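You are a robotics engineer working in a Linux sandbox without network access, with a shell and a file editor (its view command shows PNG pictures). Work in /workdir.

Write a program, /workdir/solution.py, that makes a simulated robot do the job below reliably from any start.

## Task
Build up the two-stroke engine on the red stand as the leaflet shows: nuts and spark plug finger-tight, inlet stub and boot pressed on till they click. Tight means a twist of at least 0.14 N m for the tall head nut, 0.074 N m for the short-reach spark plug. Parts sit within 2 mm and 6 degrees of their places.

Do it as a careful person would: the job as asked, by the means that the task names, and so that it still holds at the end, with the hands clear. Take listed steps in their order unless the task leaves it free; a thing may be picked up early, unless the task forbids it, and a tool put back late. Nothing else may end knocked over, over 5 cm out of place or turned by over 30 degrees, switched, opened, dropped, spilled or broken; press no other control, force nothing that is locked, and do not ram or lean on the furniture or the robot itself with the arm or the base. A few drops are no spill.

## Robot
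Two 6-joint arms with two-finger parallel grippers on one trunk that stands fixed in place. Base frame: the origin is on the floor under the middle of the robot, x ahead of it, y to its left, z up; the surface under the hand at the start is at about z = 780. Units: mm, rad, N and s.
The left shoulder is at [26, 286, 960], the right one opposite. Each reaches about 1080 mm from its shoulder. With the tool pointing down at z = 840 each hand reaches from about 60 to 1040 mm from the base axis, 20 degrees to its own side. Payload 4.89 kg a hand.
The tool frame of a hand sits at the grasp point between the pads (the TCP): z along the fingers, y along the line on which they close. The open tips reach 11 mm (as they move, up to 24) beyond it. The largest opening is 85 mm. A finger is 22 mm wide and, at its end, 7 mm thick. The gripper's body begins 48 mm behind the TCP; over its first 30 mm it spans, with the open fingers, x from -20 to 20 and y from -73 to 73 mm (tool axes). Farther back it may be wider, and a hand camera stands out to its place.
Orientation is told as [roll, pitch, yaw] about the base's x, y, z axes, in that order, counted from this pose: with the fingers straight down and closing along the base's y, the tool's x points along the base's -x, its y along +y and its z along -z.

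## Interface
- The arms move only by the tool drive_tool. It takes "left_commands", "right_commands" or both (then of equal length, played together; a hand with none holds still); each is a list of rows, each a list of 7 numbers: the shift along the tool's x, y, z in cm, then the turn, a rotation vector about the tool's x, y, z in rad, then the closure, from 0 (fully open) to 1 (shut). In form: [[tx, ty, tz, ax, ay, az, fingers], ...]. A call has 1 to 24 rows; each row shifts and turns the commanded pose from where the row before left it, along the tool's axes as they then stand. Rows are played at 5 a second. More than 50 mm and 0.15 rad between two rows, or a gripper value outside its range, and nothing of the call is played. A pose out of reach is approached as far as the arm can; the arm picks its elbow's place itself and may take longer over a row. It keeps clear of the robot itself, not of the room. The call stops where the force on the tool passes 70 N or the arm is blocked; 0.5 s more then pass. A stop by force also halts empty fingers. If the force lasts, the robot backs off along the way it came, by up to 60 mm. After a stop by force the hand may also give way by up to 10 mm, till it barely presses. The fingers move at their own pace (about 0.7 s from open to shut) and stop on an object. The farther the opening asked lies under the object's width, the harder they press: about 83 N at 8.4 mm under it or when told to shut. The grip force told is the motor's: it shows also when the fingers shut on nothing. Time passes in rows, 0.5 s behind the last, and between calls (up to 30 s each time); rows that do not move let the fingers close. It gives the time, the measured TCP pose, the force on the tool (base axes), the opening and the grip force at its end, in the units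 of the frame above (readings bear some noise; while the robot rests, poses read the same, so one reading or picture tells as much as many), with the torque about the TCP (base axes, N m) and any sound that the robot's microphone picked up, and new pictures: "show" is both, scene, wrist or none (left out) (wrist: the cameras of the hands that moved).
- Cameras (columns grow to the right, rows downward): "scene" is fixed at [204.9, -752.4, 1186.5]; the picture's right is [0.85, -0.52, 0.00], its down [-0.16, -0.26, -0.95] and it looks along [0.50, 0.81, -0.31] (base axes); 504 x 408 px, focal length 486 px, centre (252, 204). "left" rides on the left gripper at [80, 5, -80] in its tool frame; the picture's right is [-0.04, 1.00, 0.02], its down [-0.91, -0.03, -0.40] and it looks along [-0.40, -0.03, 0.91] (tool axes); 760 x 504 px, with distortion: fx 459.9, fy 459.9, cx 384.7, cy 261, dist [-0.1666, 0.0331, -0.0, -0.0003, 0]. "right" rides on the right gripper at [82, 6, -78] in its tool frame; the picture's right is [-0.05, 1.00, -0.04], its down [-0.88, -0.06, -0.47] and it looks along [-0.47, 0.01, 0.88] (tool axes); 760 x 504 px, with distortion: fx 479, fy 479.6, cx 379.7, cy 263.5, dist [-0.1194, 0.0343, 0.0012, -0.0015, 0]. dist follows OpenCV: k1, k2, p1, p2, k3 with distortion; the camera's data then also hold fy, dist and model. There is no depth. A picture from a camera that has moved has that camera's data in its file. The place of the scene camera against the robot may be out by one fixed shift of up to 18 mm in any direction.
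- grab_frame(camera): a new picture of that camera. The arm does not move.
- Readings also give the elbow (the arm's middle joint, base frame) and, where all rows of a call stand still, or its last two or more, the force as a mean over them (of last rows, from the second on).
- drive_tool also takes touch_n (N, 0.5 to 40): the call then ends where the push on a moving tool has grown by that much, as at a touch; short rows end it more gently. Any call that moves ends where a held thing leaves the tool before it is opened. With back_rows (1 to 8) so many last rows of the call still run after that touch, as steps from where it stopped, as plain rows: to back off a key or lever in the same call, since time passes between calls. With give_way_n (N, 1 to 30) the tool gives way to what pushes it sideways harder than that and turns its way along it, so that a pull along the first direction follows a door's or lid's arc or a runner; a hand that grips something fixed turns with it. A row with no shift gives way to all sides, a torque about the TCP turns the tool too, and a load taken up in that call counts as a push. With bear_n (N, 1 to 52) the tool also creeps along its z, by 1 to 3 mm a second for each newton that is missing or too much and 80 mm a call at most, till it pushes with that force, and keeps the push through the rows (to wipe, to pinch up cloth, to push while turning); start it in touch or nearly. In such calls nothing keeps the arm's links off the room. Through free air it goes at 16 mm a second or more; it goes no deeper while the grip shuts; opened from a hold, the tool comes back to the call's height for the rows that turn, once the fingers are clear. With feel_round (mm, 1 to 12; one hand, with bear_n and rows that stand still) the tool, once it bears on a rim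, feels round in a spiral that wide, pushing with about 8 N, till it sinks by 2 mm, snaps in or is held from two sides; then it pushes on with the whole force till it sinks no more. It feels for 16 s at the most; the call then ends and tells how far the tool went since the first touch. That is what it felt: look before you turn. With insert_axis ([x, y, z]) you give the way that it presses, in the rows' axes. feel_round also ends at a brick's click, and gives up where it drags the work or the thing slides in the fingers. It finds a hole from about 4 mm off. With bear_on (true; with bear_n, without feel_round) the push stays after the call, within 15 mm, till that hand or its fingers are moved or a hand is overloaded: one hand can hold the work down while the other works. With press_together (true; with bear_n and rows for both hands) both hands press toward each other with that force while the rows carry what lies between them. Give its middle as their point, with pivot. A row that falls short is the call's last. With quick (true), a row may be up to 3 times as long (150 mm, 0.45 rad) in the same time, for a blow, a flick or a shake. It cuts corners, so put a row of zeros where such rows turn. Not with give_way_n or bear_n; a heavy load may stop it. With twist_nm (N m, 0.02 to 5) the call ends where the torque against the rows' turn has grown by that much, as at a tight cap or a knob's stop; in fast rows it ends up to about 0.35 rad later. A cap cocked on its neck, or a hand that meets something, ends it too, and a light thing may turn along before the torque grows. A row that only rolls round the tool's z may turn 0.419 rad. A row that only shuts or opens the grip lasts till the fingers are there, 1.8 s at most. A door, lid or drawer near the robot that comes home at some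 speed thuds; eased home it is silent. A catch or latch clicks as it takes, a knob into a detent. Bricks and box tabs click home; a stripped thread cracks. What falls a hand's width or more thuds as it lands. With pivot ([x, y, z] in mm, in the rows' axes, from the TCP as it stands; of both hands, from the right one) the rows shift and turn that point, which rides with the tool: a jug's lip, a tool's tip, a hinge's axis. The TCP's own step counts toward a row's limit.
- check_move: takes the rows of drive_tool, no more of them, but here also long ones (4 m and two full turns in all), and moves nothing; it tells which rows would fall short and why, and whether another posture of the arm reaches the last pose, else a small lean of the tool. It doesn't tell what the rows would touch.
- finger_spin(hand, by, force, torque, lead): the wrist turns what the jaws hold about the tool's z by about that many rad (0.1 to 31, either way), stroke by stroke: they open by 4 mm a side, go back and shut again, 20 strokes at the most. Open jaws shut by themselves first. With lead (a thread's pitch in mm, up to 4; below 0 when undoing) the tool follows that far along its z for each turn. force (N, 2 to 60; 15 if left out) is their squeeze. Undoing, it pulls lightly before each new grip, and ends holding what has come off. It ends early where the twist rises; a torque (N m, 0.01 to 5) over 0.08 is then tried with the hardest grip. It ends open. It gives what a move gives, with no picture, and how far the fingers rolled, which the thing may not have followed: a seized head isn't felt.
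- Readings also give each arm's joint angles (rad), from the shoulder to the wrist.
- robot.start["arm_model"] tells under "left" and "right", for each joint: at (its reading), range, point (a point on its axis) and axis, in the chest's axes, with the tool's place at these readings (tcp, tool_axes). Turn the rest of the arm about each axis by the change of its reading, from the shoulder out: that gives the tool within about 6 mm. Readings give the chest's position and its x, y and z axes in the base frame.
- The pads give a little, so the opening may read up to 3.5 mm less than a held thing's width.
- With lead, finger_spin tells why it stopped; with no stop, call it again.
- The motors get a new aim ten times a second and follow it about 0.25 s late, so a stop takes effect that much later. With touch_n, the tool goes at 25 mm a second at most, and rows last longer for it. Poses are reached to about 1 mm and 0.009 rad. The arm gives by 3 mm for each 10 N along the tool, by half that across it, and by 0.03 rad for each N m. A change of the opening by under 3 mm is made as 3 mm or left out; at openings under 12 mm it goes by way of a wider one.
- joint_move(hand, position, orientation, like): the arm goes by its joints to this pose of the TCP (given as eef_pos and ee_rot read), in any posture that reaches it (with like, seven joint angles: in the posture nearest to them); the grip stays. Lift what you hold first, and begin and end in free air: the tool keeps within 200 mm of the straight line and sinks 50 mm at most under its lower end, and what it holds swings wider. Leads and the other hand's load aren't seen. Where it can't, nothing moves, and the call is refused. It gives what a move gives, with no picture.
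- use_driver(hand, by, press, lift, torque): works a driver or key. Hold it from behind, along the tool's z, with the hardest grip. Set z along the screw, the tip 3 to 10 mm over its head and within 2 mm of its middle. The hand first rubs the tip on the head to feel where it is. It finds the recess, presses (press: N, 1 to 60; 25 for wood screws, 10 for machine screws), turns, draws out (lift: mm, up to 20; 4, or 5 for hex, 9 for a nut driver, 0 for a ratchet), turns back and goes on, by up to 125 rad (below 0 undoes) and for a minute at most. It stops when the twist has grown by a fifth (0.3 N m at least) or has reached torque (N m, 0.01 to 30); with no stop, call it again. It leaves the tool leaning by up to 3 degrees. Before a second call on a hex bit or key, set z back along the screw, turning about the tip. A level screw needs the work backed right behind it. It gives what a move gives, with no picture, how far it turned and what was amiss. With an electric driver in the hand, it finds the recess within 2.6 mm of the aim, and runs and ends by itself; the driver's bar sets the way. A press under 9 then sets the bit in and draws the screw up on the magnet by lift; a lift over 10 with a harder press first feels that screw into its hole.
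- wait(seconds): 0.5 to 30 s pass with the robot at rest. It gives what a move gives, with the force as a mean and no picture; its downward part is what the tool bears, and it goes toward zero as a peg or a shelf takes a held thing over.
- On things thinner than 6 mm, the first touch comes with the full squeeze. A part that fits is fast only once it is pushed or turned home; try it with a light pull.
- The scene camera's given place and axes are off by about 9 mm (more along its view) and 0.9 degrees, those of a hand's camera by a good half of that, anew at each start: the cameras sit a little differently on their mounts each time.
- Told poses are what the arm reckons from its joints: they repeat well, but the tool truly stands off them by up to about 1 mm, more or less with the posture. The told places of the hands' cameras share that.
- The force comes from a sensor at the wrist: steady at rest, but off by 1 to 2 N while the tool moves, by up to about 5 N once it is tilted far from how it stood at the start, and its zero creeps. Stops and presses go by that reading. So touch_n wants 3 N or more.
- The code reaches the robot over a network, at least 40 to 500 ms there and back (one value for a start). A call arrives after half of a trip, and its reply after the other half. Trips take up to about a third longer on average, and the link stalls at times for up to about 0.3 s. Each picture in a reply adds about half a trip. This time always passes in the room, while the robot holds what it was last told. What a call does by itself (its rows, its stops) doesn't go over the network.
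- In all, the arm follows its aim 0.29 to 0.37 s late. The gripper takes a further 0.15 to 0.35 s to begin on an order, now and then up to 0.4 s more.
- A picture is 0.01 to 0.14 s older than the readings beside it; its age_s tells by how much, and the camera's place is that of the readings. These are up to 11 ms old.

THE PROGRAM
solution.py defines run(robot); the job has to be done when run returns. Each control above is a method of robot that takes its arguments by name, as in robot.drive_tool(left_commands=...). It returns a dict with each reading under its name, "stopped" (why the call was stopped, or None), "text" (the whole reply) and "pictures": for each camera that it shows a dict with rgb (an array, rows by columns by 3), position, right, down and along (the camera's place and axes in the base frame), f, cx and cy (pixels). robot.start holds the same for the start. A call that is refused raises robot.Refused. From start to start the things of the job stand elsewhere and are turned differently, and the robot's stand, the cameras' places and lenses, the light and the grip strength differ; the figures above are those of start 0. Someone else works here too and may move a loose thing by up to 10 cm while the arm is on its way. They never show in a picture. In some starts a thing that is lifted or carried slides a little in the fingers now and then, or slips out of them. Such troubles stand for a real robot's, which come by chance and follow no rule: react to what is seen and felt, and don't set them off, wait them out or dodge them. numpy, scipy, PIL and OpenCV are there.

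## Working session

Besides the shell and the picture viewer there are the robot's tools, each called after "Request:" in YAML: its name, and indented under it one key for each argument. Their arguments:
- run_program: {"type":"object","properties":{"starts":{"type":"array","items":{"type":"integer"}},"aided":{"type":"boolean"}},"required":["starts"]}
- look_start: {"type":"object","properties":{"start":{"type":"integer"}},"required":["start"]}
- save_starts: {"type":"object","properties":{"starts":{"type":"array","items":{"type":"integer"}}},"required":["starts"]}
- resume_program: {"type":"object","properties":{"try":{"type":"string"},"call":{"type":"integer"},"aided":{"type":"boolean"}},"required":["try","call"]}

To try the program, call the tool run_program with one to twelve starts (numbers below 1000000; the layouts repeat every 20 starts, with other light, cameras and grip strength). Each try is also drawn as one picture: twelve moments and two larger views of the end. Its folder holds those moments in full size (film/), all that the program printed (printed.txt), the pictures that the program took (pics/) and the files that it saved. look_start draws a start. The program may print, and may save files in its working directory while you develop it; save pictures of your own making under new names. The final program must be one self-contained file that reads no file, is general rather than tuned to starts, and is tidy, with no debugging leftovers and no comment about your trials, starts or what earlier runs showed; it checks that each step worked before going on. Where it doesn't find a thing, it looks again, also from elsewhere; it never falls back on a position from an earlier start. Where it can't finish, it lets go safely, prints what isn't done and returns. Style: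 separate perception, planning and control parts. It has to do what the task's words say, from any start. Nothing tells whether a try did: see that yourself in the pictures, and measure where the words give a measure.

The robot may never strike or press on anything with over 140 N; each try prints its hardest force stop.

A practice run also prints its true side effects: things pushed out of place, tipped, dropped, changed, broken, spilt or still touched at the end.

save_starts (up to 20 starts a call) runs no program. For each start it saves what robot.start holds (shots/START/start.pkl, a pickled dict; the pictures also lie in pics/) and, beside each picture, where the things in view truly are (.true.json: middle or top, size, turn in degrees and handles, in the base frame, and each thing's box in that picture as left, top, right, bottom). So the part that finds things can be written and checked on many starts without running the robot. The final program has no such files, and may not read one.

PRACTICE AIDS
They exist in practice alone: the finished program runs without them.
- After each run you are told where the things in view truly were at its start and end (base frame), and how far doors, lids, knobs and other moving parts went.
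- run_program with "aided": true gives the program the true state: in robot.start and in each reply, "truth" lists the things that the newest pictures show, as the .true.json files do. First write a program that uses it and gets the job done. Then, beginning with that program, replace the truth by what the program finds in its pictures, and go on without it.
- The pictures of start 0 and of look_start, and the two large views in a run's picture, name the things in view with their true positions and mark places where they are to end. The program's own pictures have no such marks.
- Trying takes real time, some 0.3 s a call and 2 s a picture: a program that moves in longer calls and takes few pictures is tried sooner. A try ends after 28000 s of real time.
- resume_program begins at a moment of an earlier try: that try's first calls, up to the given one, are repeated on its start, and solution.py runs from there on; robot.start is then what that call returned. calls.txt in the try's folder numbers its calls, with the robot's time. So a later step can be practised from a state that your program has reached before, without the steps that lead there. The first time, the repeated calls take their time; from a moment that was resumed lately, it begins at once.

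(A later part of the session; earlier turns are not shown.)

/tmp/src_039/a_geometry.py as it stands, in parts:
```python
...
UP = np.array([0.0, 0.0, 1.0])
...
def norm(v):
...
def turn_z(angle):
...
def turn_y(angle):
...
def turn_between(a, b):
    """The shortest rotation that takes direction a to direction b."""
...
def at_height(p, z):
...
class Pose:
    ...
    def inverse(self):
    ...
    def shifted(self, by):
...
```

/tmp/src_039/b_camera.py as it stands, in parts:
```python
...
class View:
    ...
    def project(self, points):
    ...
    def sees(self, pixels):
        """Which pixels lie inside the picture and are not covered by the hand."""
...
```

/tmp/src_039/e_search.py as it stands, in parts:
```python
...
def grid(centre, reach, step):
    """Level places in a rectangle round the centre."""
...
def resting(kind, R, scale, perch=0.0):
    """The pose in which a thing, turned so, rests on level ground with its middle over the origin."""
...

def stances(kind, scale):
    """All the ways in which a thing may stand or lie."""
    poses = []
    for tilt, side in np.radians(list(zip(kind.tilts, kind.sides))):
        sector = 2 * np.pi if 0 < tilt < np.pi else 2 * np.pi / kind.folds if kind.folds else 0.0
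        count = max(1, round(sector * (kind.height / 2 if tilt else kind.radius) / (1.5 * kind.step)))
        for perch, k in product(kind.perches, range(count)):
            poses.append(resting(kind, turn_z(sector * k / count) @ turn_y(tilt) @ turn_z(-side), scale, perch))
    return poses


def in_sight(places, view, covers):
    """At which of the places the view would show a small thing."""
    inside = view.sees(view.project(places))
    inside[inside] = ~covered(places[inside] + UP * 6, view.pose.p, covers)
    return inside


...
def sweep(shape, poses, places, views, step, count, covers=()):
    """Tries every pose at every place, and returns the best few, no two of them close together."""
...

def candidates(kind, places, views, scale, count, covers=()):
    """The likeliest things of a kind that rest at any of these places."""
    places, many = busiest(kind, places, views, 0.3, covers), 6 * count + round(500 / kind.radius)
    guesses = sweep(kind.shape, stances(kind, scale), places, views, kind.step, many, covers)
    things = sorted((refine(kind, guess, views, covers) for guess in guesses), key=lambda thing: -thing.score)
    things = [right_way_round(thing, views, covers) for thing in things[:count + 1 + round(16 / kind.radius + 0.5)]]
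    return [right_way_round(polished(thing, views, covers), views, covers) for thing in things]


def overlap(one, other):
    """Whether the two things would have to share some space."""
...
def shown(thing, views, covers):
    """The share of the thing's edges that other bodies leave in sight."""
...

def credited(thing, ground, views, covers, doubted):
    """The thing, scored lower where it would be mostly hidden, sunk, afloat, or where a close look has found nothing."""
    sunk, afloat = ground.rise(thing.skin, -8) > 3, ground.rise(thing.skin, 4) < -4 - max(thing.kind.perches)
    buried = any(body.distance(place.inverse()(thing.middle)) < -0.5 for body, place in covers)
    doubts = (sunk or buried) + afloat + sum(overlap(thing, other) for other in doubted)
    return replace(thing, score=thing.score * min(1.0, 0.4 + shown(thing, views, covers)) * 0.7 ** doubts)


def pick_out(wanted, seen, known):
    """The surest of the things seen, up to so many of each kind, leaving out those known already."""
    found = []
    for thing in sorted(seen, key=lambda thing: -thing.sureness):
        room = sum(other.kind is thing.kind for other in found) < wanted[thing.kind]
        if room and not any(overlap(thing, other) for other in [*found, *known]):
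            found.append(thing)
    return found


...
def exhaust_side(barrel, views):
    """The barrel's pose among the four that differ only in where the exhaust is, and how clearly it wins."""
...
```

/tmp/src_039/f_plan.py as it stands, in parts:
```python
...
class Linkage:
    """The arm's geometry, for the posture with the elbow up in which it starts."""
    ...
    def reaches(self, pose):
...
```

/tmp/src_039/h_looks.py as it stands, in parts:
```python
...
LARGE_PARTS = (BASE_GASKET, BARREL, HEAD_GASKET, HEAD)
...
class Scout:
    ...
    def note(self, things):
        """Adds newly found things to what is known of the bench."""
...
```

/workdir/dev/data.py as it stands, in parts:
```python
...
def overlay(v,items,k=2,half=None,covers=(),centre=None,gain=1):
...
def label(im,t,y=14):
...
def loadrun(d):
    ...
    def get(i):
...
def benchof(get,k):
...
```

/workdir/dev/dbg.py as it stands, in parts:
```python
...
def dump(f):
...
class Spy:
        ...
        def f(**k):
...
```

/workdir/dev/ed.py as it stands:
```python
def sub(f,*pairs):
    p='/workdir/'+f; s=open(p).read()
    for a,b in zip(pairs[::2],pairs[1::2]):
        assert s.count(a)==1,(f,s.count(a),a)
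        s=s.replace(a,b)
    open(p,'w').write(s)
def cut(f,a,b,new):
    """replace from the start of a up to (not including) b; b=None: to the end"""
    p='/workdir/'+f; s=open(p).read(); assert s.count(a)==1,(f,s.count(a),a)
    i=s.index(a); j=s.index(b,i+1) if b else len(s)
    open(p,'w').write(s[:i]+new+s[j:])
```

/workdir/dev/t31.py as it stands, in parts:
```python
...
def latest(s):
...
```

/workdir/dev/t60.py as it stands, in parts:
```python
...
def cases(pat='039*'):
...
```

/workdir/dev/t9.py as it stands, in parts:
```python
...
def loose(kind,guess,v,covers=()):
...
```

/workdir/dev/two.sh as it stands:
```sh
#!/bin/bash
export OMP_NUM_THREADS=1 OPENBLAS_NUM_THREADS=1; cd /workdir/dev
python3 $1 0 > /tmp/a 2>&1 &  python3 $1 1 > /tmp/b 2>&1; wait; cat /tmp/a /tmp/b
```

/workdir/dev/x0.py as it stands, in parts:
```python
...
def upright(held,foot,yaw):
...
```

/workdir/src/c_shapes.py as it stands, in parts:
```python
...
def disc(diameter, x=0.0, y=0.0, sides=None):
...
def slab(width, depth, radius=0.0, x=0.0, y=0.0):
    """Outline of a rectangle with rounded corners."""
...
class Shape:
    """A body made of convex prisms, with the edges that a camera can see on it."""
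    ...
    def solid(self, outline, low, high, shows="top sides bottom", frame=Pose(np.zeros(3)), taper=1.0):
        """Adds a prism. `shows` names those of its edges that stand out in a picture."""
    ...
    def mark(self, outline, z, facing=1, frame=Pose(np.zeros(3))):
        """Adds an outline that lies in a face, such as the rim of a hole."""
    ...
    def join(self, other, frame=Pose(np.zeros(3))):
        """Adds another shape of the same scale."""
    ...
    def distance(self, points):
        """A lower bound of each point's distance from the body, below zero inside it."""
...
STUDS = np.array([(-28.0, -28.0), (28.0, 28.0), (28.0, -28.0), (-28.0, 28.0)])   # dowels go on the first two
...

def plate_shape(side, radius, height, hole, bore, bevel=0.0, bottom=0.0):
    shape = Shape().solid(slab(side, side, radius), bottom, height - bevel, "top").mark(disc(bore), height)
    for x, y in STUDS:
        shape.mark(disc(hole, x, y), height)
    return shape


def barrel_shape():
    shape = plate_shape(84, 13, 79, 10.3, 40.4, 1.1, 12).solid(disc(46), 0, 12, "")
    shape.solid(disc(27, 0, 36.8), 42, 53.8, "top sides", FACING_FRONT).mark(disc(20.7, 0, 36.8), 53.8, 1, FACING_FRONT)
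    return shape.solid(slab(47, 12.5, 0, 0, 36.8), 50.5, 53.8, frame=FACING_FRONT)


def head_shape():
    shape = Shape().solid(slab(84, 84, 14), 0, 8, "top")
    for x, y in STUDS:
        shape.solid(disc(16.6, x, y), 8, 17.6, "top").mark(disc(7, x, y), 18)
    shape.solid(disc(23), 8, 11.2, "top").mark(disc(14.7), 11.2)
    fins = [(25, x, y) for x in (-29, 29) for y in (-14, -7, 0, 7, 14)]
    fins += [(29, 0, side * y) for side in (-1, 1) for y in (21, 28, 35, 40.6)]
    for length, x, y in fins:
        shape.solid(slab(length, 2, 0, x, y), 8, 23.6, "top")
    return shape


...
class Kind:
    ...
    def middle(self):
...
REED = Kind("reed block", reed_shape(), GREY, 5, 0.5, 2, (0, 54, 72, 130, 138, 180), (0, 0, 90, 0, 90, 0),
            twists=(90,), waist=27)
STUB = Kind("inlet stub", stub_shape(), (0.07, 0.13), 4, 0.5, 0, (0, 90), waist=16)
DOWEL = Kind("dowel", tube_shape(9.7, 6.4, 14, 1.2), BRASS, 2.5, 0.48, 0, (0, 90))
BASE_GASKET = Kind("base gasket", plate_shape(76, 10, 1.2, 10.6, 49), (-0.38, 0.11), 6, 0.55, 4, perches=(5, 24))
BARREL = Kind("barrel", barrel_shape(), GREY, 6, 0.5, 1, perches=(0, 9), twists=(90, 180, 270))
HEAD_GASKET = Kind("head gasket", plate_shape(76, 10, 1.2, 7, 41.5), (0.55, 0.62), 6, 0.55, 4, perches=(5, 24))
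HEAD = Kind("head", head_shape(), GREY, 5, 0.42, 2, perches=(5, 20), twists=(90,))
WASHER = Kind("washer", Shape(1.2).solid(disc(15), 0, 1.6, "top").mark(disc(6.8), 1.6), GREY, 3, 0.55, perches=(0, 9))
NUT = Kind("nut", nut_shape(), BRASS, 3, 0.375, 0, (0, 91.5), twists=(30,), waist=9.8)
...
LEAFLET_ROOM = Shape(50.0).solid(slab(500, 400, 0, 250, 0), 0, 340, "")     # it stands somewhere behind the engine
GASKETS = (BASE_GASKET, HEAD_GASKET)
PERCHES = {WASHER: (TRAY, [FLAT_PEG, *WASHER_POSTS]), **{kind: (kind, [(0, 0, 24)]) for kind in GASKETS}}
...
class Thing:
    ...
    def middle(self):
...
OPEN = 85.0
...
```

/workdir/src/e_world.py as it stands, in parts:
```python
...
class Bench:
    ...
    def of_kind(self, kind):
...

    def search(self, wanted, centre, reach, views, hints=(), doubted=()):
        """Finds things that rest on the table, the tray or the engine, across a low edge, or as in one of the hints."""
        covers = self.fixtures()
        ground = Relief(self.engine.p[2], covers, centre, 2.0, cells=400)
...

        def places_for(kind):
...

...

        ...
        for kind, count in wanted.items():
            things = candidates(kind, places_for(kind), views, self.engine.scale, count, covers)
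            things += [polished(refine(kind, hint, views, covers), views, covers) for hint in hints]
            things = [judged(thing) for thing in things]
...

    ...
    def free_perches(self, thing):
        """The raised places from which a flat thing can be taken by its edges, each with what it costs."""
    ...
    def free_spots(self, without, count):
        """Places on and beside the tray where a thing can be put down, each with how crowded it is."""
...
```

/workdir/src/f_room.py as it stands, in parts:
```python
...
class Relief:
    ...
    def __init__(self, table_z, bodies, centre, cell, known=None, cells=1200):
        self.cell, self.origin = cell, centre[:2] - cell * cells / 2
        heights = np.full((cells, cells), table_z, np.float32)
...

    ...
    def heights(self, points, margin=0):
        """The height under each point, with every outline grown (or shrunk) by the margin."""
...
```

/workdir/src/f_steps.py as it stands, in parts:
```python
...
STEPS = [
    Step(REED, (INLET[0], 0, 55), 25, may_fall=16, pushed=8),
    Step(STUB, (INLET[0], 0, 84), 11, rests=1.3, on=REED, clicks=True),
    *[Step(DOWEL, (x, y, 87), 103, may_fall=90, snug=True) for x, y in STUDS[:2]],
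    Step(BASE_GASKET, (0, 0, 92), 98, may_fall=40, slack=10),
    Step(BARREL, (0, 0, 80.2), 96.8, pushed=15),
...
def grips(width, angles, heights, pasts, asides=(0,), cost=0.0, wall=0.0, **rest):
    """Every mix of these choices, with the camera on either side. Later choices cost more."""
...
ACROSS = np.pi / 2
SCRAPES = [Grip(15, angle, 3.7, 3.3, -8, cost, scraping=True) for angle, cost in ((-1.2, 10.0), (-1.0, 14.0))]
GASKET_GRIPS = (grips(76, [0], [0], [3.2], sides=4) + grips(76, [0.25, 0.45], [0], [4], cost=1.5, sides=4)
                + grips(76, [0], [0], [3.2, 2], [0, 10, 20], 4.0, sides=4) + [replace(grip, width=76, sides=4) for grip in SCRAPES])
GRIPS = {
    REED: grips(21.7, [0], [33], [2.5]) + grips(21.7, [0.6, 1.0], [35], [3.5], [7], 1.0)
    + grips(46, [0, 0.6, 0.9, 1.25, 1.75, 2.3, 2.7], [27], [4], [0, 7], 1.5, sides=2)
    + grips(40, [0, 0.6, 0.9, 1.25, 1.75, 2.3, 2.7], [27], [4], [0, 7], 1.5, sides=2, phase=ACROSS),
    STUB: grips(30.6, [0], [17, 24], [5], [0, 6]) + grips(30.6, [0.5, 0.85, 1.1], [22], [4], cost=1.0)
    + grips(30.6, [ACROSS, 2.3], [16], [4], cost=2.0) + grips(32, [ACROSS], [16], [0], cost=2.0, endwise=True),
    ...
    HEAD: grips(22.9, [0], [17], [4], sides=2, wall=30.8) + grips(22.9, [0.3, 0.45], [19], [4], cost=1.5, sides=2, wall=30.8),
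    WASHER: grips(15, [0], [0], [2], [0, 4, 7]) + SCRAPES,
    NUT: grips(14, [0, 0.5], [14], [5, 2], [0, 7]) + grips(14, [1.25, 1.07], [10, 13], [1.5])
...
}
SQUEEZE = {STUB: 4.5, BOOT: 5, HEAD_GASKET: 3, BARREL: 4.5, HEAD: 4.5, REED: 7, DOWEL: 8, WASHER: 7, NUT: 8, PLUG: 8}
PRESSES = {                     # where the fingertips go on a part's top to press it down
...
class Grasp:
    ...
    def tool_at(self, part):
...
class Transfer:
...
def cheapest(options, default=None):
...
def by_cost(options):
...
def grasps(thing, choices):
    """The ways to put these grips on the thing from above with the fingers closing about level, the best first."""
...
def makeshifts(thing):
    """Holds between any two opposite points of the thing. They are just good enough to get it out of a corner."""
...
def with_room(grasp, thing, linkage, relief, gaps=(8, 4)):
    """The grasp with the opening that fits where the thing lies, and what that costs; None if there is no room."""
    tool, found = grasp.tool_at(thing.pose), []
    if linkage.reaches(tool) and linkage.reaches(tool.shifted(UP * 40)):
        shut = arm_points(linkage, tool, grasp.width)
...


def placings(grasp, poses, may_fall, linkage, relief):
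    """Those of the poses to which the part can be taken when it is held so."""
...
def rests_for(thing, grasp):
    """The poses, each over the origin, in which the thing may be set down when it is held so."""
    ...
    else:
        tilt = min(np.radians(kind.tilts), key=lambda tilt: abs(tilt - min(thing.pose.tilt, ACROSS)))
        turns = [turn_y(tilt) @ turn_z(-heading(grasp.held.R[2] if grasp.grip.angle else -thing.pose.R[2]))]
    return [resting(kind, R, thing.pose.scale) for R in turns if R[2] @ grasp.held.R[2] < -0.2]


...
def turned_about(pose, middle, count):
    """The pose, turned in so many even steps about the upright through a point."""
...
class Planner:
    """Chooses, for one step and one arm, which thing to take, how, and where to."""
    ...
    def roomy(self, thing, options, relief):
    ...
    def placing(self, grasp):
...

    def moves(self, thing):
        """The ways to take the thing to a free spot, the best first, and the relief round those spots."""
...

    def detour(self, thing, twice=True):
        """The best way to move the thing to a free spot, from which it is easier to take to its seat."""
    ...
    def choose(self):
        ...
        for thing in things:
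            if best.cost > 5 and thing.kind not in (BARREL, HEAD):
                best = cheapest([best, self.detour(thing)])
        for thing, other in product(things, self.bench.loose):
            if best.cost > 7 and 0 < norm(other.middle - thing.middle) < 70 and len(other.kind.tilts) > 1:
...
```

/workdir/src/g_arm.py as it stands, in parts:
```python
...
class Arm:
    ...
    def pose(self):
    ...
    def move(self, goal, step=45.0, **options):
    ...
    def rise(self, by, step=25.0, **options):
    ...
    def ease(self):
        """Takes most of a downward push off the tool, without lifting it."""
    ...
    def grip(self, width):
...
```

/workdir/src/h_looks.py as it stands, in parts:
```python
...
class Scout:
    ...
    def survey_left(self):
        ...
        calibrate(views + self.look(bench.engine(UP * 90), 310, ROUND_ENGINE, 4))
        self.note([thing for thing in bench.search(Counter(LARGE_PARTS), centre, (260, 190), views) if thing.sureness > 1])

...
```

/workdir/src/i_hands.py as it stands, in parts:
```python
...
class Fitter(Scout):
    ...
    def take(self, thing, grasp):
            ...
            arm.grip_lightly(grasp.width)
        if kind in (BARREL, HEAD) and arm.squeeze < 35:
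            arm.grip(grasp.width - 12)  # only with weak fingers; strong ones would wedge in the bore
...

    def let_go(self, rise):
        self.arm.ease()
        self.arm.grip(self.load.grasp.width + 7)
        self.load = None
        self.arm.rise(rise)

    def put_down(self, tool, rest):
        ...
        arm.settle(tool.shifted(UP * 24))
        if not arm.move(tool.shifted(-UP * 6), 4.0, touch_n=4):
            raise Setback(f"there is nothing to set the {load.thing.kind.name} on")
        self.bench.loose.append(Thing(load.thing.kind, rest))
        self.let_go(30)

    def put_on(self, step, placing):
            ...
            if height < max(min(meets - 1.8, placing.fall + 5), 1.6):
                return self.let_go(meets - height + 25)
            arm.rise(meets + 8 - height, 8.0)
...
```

```bash
cd /workdir/dev; cat > t61.py <<'E'
# far and close searches on hard drops
from data import *
def after(run,step,kind,n=0):
    G=loadrun(run); ii=[i for i,e in enumerate(G.L['log']) if e['step']==step and e['side']=='left' and not any(f[0] in('again','hand','seat','engine','follow') for f in e['fits'])]
    return ii[4*n+3]
C=[('033_start140',7,HEAD,None,4,(672,168,800)),('033_start143',7,HEAD,None,4,(679,20,963)),('033_start146',7,HEAD,None,4,(483,106,798)),
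('039_start255',7,HEAD,81,4,(647,86,976)),('039_start255',7,HEAD,89,4,(647,86,976)),('039_start254',7,HEAD,218,4,(483,140,807)),('033_start151',5,BARREL,None,4,(619,-51,899)),('039_start248',5,BARREL,94,4,(857,310,814)),
('039_start257',0,REED,30,4,(787,-166,864)),('039_start257',0,REED,33,3,(787,-166,864)),('039_start243',15,NUT,231,4,(731,-197,790)),('039_start243',15,NUT,237,3,(731,-197,790)),
('039_start254',2,DOWEL,39,4,(374,-96,793)),('039_start254',2,DOWEL,45,3,(374,-96,793)),('039_start240',11,WASHER,266,4,(548,-141,795)),('039_start240',11,WASHER,269,3,(548,-141,795)),('039_start243',11,WASHER,146,3,(660,-336,787)),('039_start243',11,WASHER,150,4,(660,-336,787))]
def case(c):
    run,step,kind,last,n,true=c; G=loadrun(run); last=last or after(run,step,kind); true=np.array(true,float)
    b=benchof(G,step); b.loose=[x for x in b.loose if x.kind is not kind or kind is DOWEL and x.middle[1]<-195]
    return G,b,kind,[G(i) for i in range(last-n+1,last+1)],true
if __name__=='__main__':
  out={}
  for k in [int(x) for x in os.environ.get('K',' '.join(map(str,range(len(C))))).split()][int(sys.argv[1])::2]:
    G,b,kind,V,true=case(C[k]); t0=time.time()
    r=b.search({kind:2},true+(20,-30,0),200,V) if len(V)==4 else b.search({kind:1},true+(2,-1,0),24,V)
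    print(k,C[k][0][9:],kind.name[:6],len(V),' | '.join('S%.2f err %.0f tilt %.0f'%(t.sureness,norm(t.middle-true),np.degrees(t.pose.tilt)) for t in r),'t%.0f'%(time.time()-t0),flush=True)
    v=max(V,key=lambda v:v.sees(v.project(true[None]))[0]*1000-norm(v.project(true)-v.centre))
    cv2.imwrite('/tmp/t61_%02d.png'%k,label(overlay(v,[(kind.shape,t.pose) for t in r[:1]],min(3,70/kind.radius),125,centre=true),k))
    pickle.dump([(t.pose.p,t.pose.R,t.pose.scale) for t in r],open('/tmp/t61_%02d.pkl'%k,'wb'))
E
cat > m61.py <<'E'
import cv2,sys,numpy as np
ims=[cv2.imread('/tmp/t61_%02d.png'%int(k)) for k in sys.argv[1:]]
while len(ims)%min(6,len(ims)): ims.append(ims[0]*0)
cv2.imwrite('/workdir/v/a.png',np.vstack([np.hstack(ims[i:i+6]) for i in range(0,len(ims),6)]))
E
python3 - <<'E'
from ed import *
cut('src/e_search.py','def credited(','def pick_out','''def credited(thing, ground, views, covers, doubted):
    """The thing, scored lower where it would be mostly hidden, sunk, afloat, or where a close look has found nothing."""
    kind, skin = thing.kind, thing.skin
    sunk = np.mean(ground.heights(skin, -8) - skin[:, 2] > 3) > 0.2
    afloat = ground.rise(skin, 4) < -4 - max(kind.perches)
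    depth = -min(body.distance(place.inverse()(thing.middle)) for body, place in covers)
    buried = kind.radius < 20 and depth > max(0.5, 3 - kind.height / 2)
    doubts = (sunk or buried) + afloat + sum(overlap(thing, other) for other in doubted)
    return replace(thing, score=thing.score * min(1.0, 0.4 + shown(thing, views, covers)) * 0.7 ** doubts)


''')
E
./two.sh t61.py; python3 m61.py 0 1 2 3 4 6
```

```text
0 140 head 4 S0.37 err 9 tilt 4 | S0.35 err 182 tilt 43 t20
2 146 head 4 S0.04 err 219 tilt 0 | S0.04 err 229 tilt 1 t13
4 255 head 4 S0.57 err 4 tilt 38 | S0.39 err 19 tilt 0 t18
6 151 barrel 4 S0.36 err 24 tilt 0 t11
8 257 reed b 4 S1.21 err 1 tilt 37 | S0.60 err 276 tilt 50 t8
10 243 nut 4 S0.88 err 177 tilt 92 | S0.78 err 11 tilt 72 t10
12 254 dowel 4 S1.07 err 191 tilt 90 | S0.97 err 2 tilt 90 t8
14 240 washer 4 S1.02 err 134 tilt 34 | S0.90 err 1 tilt 50 t4
16 243 washer 3 S0.41 err 4 tilt 0 t2
1 143 head 4 S1.32 err 0 tilt 0 | S0.48 err 25 tilt 36 t22
3 255 head 4 S0.81 err 0 tilt 32 | S0.26 err 258 tilt 0 t16
5 254 head 4 S0.60 err 157 tilt 42 | S0.55 err 171 tilt 49 t16
7 248 barrel 4 S1.33 err 16 tilt 0 | S0.43 err 254 tilt 0 t6
9 257 reed b 3 S0.63 err 2 tilt 31 t3
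11 243 nut 3 S0.91 err 12 tilt 174 t4
13 254 dowel 3 S0.96 err 1 tilt 90 t3
15 240 washer 3 S0.71 err 2 tilt 50 t3
17 243 washer 4 S0.75 err 69 tilt 0 | S0.63 err 5 tilt 0 t5
```

View /workdir/v/a.png

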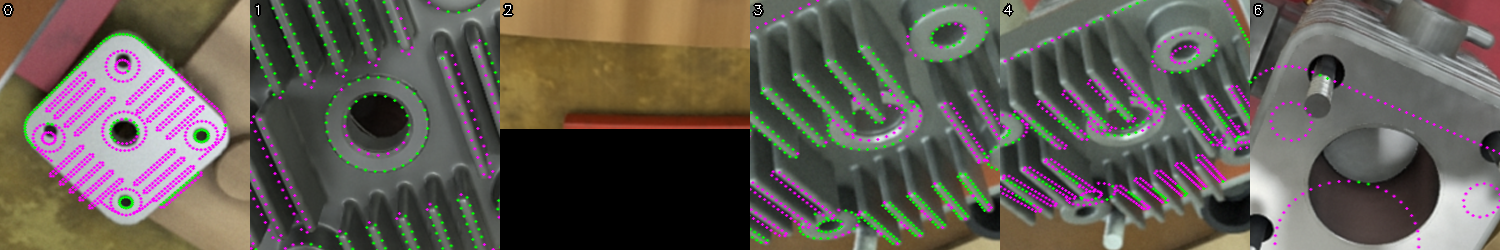

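```bash
cd /workdir/dev
python3 - <<'E'
from ed import *
sub('src/c_shapes.py','''def plate_shape(side, radius, height, hole, bore, bevel=0.0, bottom=0.0):
    shape = Shape().solid(slab(side, side, radius), bottom, height - bevel, "top").mark(disc(bore), height)
    for x, y in STUDS:
        shape.mark(disc(hole, x, y), height)
    return shape
''','''def drilled(shape, hole, bore, z, facing=1):
    """The shape, with the rims of its bore and of the holes for the studs in one face."""
    for x, y in STUDS:
        shape.mark(disc(hole, x, y), z, facing)
    return shape.mark(disc(bore), z, facing)


def plate_shape(side, radius, height, hole, bore, bevel=0.0, bottom=0.0):
    return drilled(Shape().solid(slab(side, side, radius), bottom, height - bevel, "top"), hole, bore, height)
''',
'''1.1, 12).solid(disc(46), 0, 12, "")
''','''1.1, 12).solid(disc(46), 0, 12, "")
    drilled(shape, 10.3, 47, 12, -1).mark(slab(76, 76, 10), 12, -1).mark(disc(46), 0, -1).mark(disc(40.4), 0, -1)
''',
'''    shape = Shape().solid(slab(84, 84, 14), 0, 8, "top")
''','''    shape = drilled(Shape().solid(slab(84, 84, 14), 0, 8, "top"), 7, 14.7, 0, -1).mark(slab(84, 84, 14), 0, -1)
''',
'''GREY, 6, 0.5, 1, perches=(0, 9), twists=(90, 180, 270))''','''GREY, 6, 0.5, 1, (0, 90, 180), (0, 0, 0), (0, 9), (90, 180, 270))''',
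'''GREY, 5, 0.42, 2, perches=(5, 20), twists=(90,))''','''GREY, 5, 0.42, 2, (0, 180), perches=(5, 20), twists=(90,))''')
cut('src/e_search.py','def stances(','def in_sight','''def stances(kind, scale, tilts=(0,)):
    """All the ways in which a thing may stand or lie at these tilts."""
    poses = []
    for tilt, side in np.radians([stance for stance in zip(kind.tilts, kind.sides) if stance[0] in tilts]):
        sector = 2 * np.pi if 0 < tilt < np.pi else 2 * np.pi / kind.folds if kind.folds else 0.0
        count = max(1, round(sector * (kind.height / 2 if 0 < tilt < np.pi else kind.radius) / (1.5 * kind.step)))
        for perch, k in product(kind.perches, range(count)):
            poses.append(resting(kind, turn_z(sector * k / count) @ turn_y(tilt) @ turn_z(-side), scale, perch))
    return poses


''')
sub('src/e_search.py','''def candidates(kind, places, views, scale, count, covers=()):
    """The likeliest things of a kind that rest at any of these places."""''','''def candidates(kind, poses, places, views, count, covers):
    """The likeliest things of a kind that rest in any of these poses at any of these places."""''',
'sweep(kind.shape, stances(kind, scale), places','sweep(kind.shape, poses, places')
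sub('src/e_world.py','''hints=(), doubted=()):''','''hints=(), doubted=(), upright=False):''',
'''            things = candidates(kind, places_for(kind), views, self.engine.scale, count, covers)
''','''            things = []
            for tilts in [(0,)] if upright else zip(kind.tilts) if kind in CASTINGS else [kind.tilts]:
                things += candidates(kind, stances(kind, self.engine.scale, tilts), places_for(kind), views, count, covers)
''')
sub('src/c_shapes.py','GASKETS = (BASE_GASKET, HEAD_GASKET)','GASKETS, CASTINGS = (BASE_GASKET, HEAD_GASKET), (BARREL, HEAD)')
sub('src/h_looks.py','''        self.note([thing for thing in bench.search(Counter(LARGE_PARTS), centre, (260, 190), views) if thing.sureness > 1])''',
'''        found = bench.search(Counter(LARGE_PARTS), centre, (260, 190), views, upright=True)
        self.note([thing for thing in found if thing.sureness > 1])''')
sub('src/i_hands.py','if kind in (BARREL, HEAD) and arm','if kind in CASTINGS and arm')
E
K="0 5 7 6" ./two.sh t61.py; python3 - <<'E'
from t61 import *
ims=[cv2.imread('/tmp/t61_%02d.png'%k) for k in (0,5)]
G,b,kind,V,true=case(C[7]); V=[G(i) for i in range(91,118)]; V=[v for v in V if v.sees(v.project(true[None]))[0]]; print([v.i for v in V])
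r=b.search({kind:2},true,40,V[:5]); print([(t.sureness,t.middle,np.degrees(t.pose.tilt)) for t in r])
ims+=[label(overlay(v,[(kind.shape,r[0].pose)],1.3,125,centre=true),v.i) for v in V[:4]]
cv2.imwrite('../v/a.png',np.hstack(ims))
E
```

```text
0 140 head 4 S1.82 err 0 tilt 168 | S0.83 err 211 tilt 143 t24
7 248 barrel 4 S1.28 err 6 tilt 179 | S1.10 err 256 tilt 180 t16
5 254 head 4 S1.97 err 1 tilt 169 | S0.60 err 194 tilt 177 t21
6 151 barrel 4 S0.83 err 264 tilt 99 | S0.36 err 25 tilt 0 t31
[91, 92, 94, 95, 96, 98]
[(np.float64(1.324626329083353), array([863.3 , 312.47, 798.89]), np.float64(0.0))]
```

View /workdir/v/a.png

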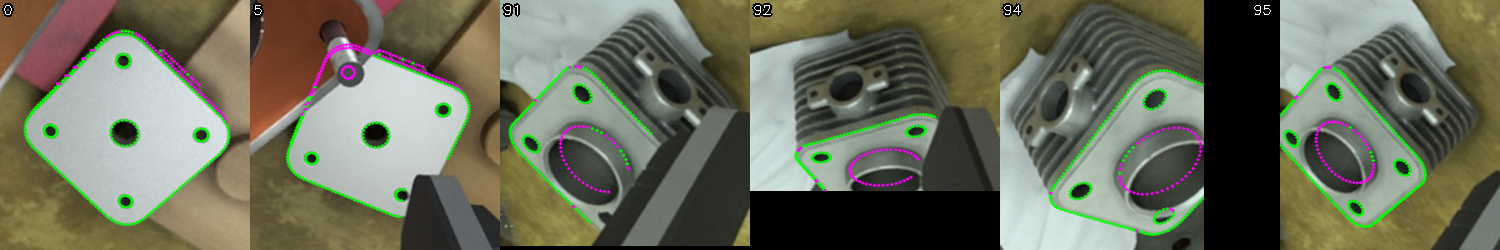

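```bash
cd /workdir/dev; python3 - <<'E'
from ed import *
sub('src/c_shapes.py','.mark(slab(76, 76, 10), 12, -1)','.mark(slab(84, 84, 13), 12, -1)')
E
python3 - <<'E'
from t61 import *
S={}
for d in sorted(glob.glob('/workdir/runs/03[579]*')):
    try: G=loadrun(os.path.basename(d)); S.setdefault(int(d[-3:])%20,[]).append(round(float(G.L['states'][0]['engine'][2]),3))
    except Exception: pass
print(sorted(S.items()))
G,b,kind,V,true=case(C[7]); V=[G(i) for i in (91,92,94,96,98)]
r=b.search({kind:2},true,40,V); t=r[0]; print([(t.sureness,t.middle,np.degrees(t.pose.tilt)) for t in r], exhaust_side(t,V)[1], t.skin[:,2].min()-b.engine.p[2])
t.pose=exhaust_side(t,V)[0]
cv2.imwrite('../v/a.png',np.hstack([label(overlay(v,[(kind.shape,t.pose)],2.5,200,centre=true+UP*20),v.i) for v in V[:3]]))
E
```

```text
[(0, [0.945, 0.942]), (1, [0.942]), (2, [1.068]), (3, [0.94, 0.941]), (4, [1.041, 1.042]), (5, [0.938, 0.939]), (6, [0.941]), (7, [0.977, 0.978, 0.981]), (8, [1.064, 1.068]), (9, [0.976, 0.975]), (10, [1.055, 1.056, 1.054]), (11, [0.957, 0.959]), (12, [0.946]), (13, [0.925]), (14, [0.956, 0.957]), (15, [0.985, 0.987]), (16, [1.021]), (17, [1.02, 1.02]), (18, [1.005, 1.007]), (19, [0.975])]
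[(np.float64(1.3172763001396603), array([863.36, 312.56, 798.8 ]), np.float64(8.537736462515939e-07))] -4.8 -14.667169468067073
```

View /workdir/v/a.png

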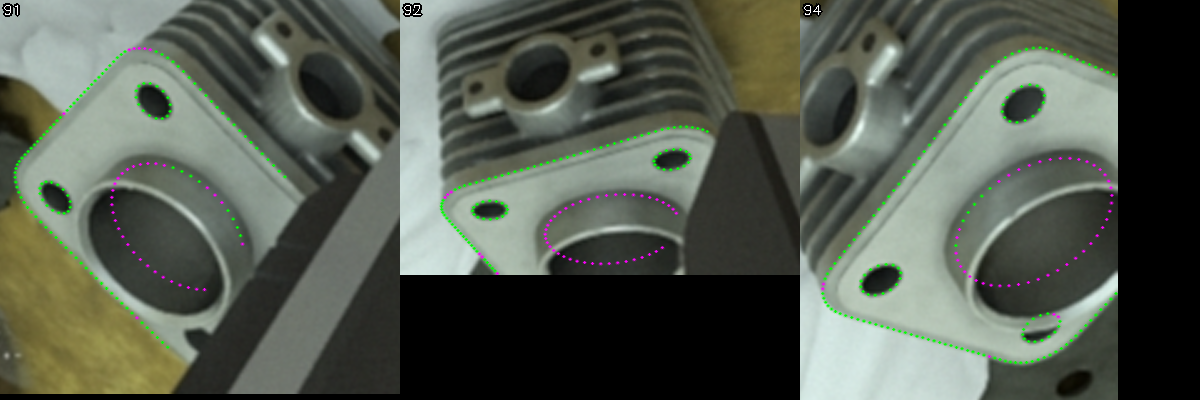

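```bash
cd /workdir/dev; python3 - <<'E'
from ed import *
sub('src/c_shapes.py','''1.1, 12).solid(disc(46), 0, 12, "")
    drilled(shape, 10.3, 47, 12, -1).mark(slab(84, 84, 13), 12, -1).mark(disc(46), 0, -1).mark(disc(40.4), 0, -1)
''','''1.1, 15).solid(slab(76, 76, 10), 12, 15, "").solid(disc(45), 0, 12, "")
    drilled(shape, 10.3, 45, 12, -1).mark(slab(84, 84, 13), 15, -1).mark(disc(45), 0, -1).mark(disc(41), 0, -1)
''')
sub('src/e_search.py','''    sunk = np.mean(ground.heights(skin, -8) - skin[:, 2] > 3) > 0.2
''','''    under = ground.heights(skin, -8)
    sunk = np.mean(under - skin[:, 2] > 3) > 0.2 or np.max(np.minimum(under, ground.table_z + 12) - skin[:, 2]) > 3
''')
sub('src/f_room.py','self.cell, self.origin = cell, centre[:2] - cell * cells / 2','self.table_z, self.cell, self.origin = table_z, cell, centre[:2] - cell * cells / 2')
E
python3 - <<'E'
from t61 import *
G,b,kind,V,true=case(C[7]); V=[G(i) for i in (91,92,94,96,98)]
r=b.search({kind:2},true,40,V); t=r[0]; print([(t.sureness,t.middle,np.degrees(t.pose.tilt)) for t in r], exhaust_side(t,V)[1], t.skin[:,2].min()-b.engine.p[2])
t.pose=exhaust_side(t,V)[0]
cv2.imwrite('../v/a.png',np.hstack([label(overlay(v,[(kind.shape,t.pose)],2.5,200,centre=true+UP*20),v.i) for v in V[:3]]))
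E
```

```text
[(np.float64(1.09938447068282), array([863.51, 312.1 , 814.51]), np.float64(180.0))] 51.925793669506724 1.0440258517434131
```

View /workdir/v/a.png

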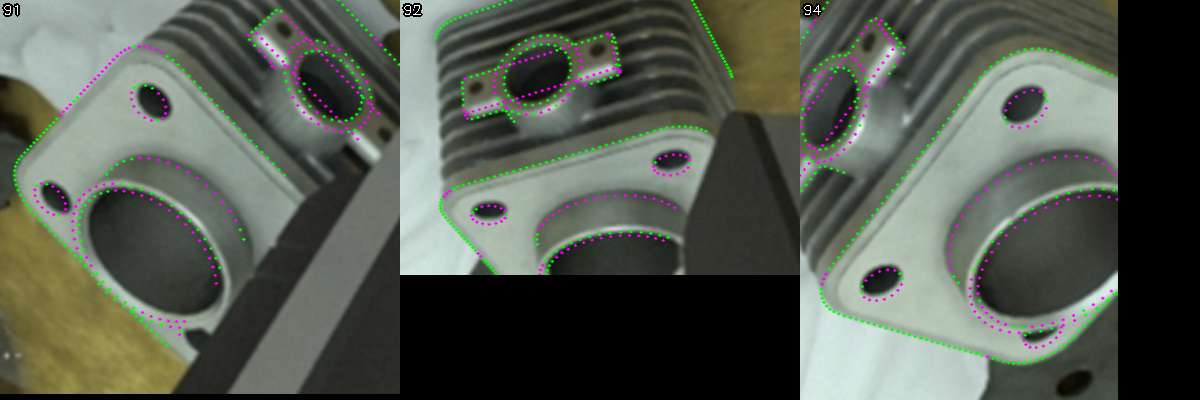

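```bash
cd /workdir/dev; python3 - <<'E'
from ed import *
sub('src/c_shapes.py','1.1, 15).solid(slab(76, 76, 10), 12, 15, "")','1.1, 13.2).solid(slab(76, 76, 10), 12, 13.2, "")','slab(84, 84, 13), 15, -1','slab(84, 84, 13), 13.2, -1')
sub('src/f_steps.py','SQUEEZE = {STUB','''RIGHTING_GRIPS = {              # across the whole casting, where the jaws open that far
    BARREL: grips(84, [2.3, 2.55], [23], [5], sides=2, phase=ACROSS) + grips(84, [0.8, 1.0], [66], [5], sides=2, phase=ACROSS),
    HEAD: grips(84, [2.45], [6], [4], sides=4),
}
SQUEEZE = {STUB''',
'''    tool, found = grasp.tool_at(thing.pose), []
    if linkage.reaches(tool) and''','''    tool, found = grasp.tool_at(thing.pose), []
    if grasp.width < OPEN - 1.5 and linkage.reaches(tool) and''',
'''        tilt = min(np.radians(kind.tilts), key=lambda tilt: abs(tilt - min(thing.pose.tilt, ACROSS)))
''','''        aim = thing.pose.tilt - ACROSS if kind is BARREL else min(thing.pose.tilt, ACROSS)
        tilt = min(np.radians(kind.tilts), key=lambda tilt: abs(tilt - aim))
        if kind is HEAD:        # it is stood on an edge, from which it tips onto its foot
            tilt = 1.13
''')
cut('src/f_steps.py','    def moves(self, thing):','    def detour','''    def carries(self, thing, options, spots, relief):
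        """The ways to take the thing with one of these grasps to one of these spots, the best first."""
        found = []
        for grasp, (spot, crowding) in product(options, spots):
            for rest in [pose for rest in rests_for(thing, grasp) for pose in turned_about(rest.shifted(spot), spot, 8)]:
                way = relief.rise(rest(thing.kind.shape.skin)) < 8 and cheapest(placings(grasp, [rest], 1.5, self.linkage, relief))
                if way:
                    found.append(Transfer(2.0 + grasp.cost + crowding + way.cost, thing, grasp, way, False))
        return by_cost(found)

    def moves(self, thing):
        """The ways to take the thing to a free spot, the best first, and the relief round those spots."""
        kind, relief = thing.kind, self.bench.relief(thing.middle, 0.5, thing)
        options = self.roomy(thing, grasps(thing, GRIPS[kind]), relief)[:3]
        if kind not in PERCHES and cheapest(options, Transfer()).cost > 6:
            options += self.roomy(thing, makeshifts(thing), relief)[:3]
        spots = self.bench.free_perches(thing) if kind in PERCHES else self.bench.free_spots(thing, 3)
        relief = self.bench.relief(spots[0][0], 0.5, thing) if spots else None
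        return self.carries(thing, options, spots, relief), relief

    def righting(self, thing):
        """The best way to set a toppled casting down again about where it lies, a stage nearer to upright."""
        relief, place = self.bench.relief(thing.middle, 0.5, thing), at_height(thing.middle, thing.skin[:, 2].min() + 5)
        options = self.roomy(thing, grasps(thing, RIGHTING_GRIPS[thing.kind]), relief)[:6]
        spots = [(spot, norm(spot - place) / 50) for spot in grid(place, 30, 30) if place[2] < relief.table_z + 20]
        return cheapest(self.carries(thing, options, spots, relief), Transfer())

''')
sub('src/f_steps.py','''            if best.cost > 5 and thing.kind not in (BARREL, HEAD):
                best = cheapest([best, self.detour(thing)])
''','''            if thing.kind in CASTINGS:
                best = best if best.thing else self.righting(thing)
            elif best.cost > 5:
                best = cheapest([best, self.detour(thing)])
''',
'''grips(76, [0.25, 0.45], [0], [4], cost=1.5, sides=4)
''','''grips(76, [0.25, 0.45], [0], [4], cost=1.5, sides=4)
                + grips(76, [0.7, 0.95], [0], [3], [0, -6], 4.0, sides=4)
''',
'WASHER: grips(15, [0], [0], [2], [0, 4, 7]) + SCRAPES','WASHER: grips(15, [0], [0], [2], [0, 4, 7]) + grips(15, [0.5, 0.9], [0.8], [2], cost=3.0) + SCRAPES')
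sub('src/i_hands.py','''        if kind in CASTINGS and arm.squeeze < 35:
            arm.grip(grasp.width - 12)  # only with weak fingers; strong ones would wedge in the bore''','''        if kind in CASTINGS and not (grasp.grip.wall and arm.squeeze > 35):
            arm.grip(grasp.width - 12)  # but strong fingers would wedge in the bore''',
'''    def let_go(self, rise):
        self.arm.ease()
        self.arm.grip(self.load.grasp.width + 7)
        self.load = None
        self.arm.rise(rise)
''','''    def let_go(self, retreat):
        self.arm.ease()
        self.arm.grip(self.load.grasp.width + 7)
        self.load = None
        self.arm.move(self.arm.pose.shifted(retreat), 25.0)
''',
'''        if not arm.move(tool.shifted(-UP * 6), 4.0, touch_n=4):''','''        if not arm.move(tool.shifted(-UP * 12), 4.0, touch_n=4):''',
'self.let_go(30)','self.let_go(-45 * tool.axis)','self.let_go(meets - height + 25)','self.let_go(UP * (meets - height + 25))')
E
cat > t62.py <<'E'
# planner on large things dropped between rack and engine
from data import *
from t31 import latest
rng=np.random.default_rng(int(sys.argv[1])); C=Counter()
def solve(b,st):
    o=''
    for k in range(4):
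        for lk in LKS:
            t=Planner(b,st,lk).choose()
            if t.thing: break
        if not t.thing: return o+'X'
        if t.to_seat: return o+'s'
        o+='d%.1f'%t.grasp.grip.angle; t.thing.pose=t.placing.part
        if st.kind is HEAD: t.thing.pose=resting(HEAD,turn_between(t.thing.pose.axis,UP)@t.thing.pose.R,b.engine.scale).shifted(at_height(t.thing.middle-25*t.thing.pose.axis,b.engine.p[2]+9))
    return o+'L'
for s in [0,1,3,5,6,7,9,11,12,13,14,15][int(sys.argv[1])::2]:
    G=loadrun(latest(s)); LKS=[Linkage(G.L['states'][0]['model'][s],np.array([0,0,960.])) for s in ('left','right')]; line=[]
    for k,tilt in eval(os.environ.get('ST','[(4,0),(6,0),(5,180),(7,180)]')):
        st=STEPS[k]; b=benchof(G,k); home=b.of_kind(st.kind)[0].middle; b.loose=[x for x in b.loose if x.kind is not st.kind]
        rest=resting(st.kind,turn_z(rng.uniform(0,7))@turn_y(np.radians(tilt)),b.engine.scale); rel=b.relief(b.engine.p,1.)
        while 1:
            p=b.engine.p+rng.uniform(0,1)**1.5*(home-b.engine.p)+rng.normal(0,40,3); h=rel.heights(rest.shifted(p)(st.kind.shape.skin))
            if h.max()<b.engine.p[2]+15: break
        b.loose.append(Thing(st.kind,rest.shifted(at_height(p,h.max())))); t0=time.time(); o=solve(b,st); C[st.kind.name,o[-1]]+=1
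        line.append('%s%s:%s'%(st.kind.name[:6],str(b.engine.inverse()(p)[:2].round().astype(int)) if 'X' in o else '',o))
    print(s,*line,flush=True)
print(C)
E
time ./two.sh t62.py
```

```text
0 base g:d-1.0s head g:d-1.0s barrel[-127  123]:d2.3X head[-203   34]:X
3 base g:s head g:d-1.0s barrel[-157   28]:d2.3X head:d-2.5s
6 base g:d0.0s head g:s barrel[-159   22]:d2.3X head:d-2.5s
9 base g:s head g:d-1.0s barrel[-179   67]:d2.3X head:d-2.5s
12 base g:d0.0s head g:s barrel:d2.3d1.0s head:d-2.5s
14 base g:s head g:s barrel[-139   -7]:d2.3X head:d-2.5s
Counter({('base gasket', 's'): 6, ('head gasket', 's'): 6, ('barrel', 'X'): 5, ('head', 's'): 5, ('head', 'X'): 1, ('barrel', 's'): 1})
1 base g:s head g:d-1.0s barrel[-154   44]:d2.3X head:d-2.5s
5 base g:d0.0s head g:s barrel[-186   34]:d2.5X head[-316  -57]:X
7 base g:d-1.0s head g:s barrel[-142   13]:d2.3X head:d-2.5s
11 base g:d0.2s head g:s barrel[-128   39]:d2.3X head:d-2.5s
13 base g:d-1.2s head g:d-1.0s barrel[-111  -49]:d2.3X head:d-2.5s
15 base g[-107  -37]:X head g:d-1.0s barrel[-152   34]:d2.3X head[-211   34]:X
Counter({('head gasket', 's'): 6, ('barrel', 'X'): 6, ('base gasket', 's'): 5, ('head', 's'): 4, ('head', 'X'): 2, ('base gasket', 'X'): 1})
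real	0m25.021s
user	0m47.202s
sys	0m0.758s
```

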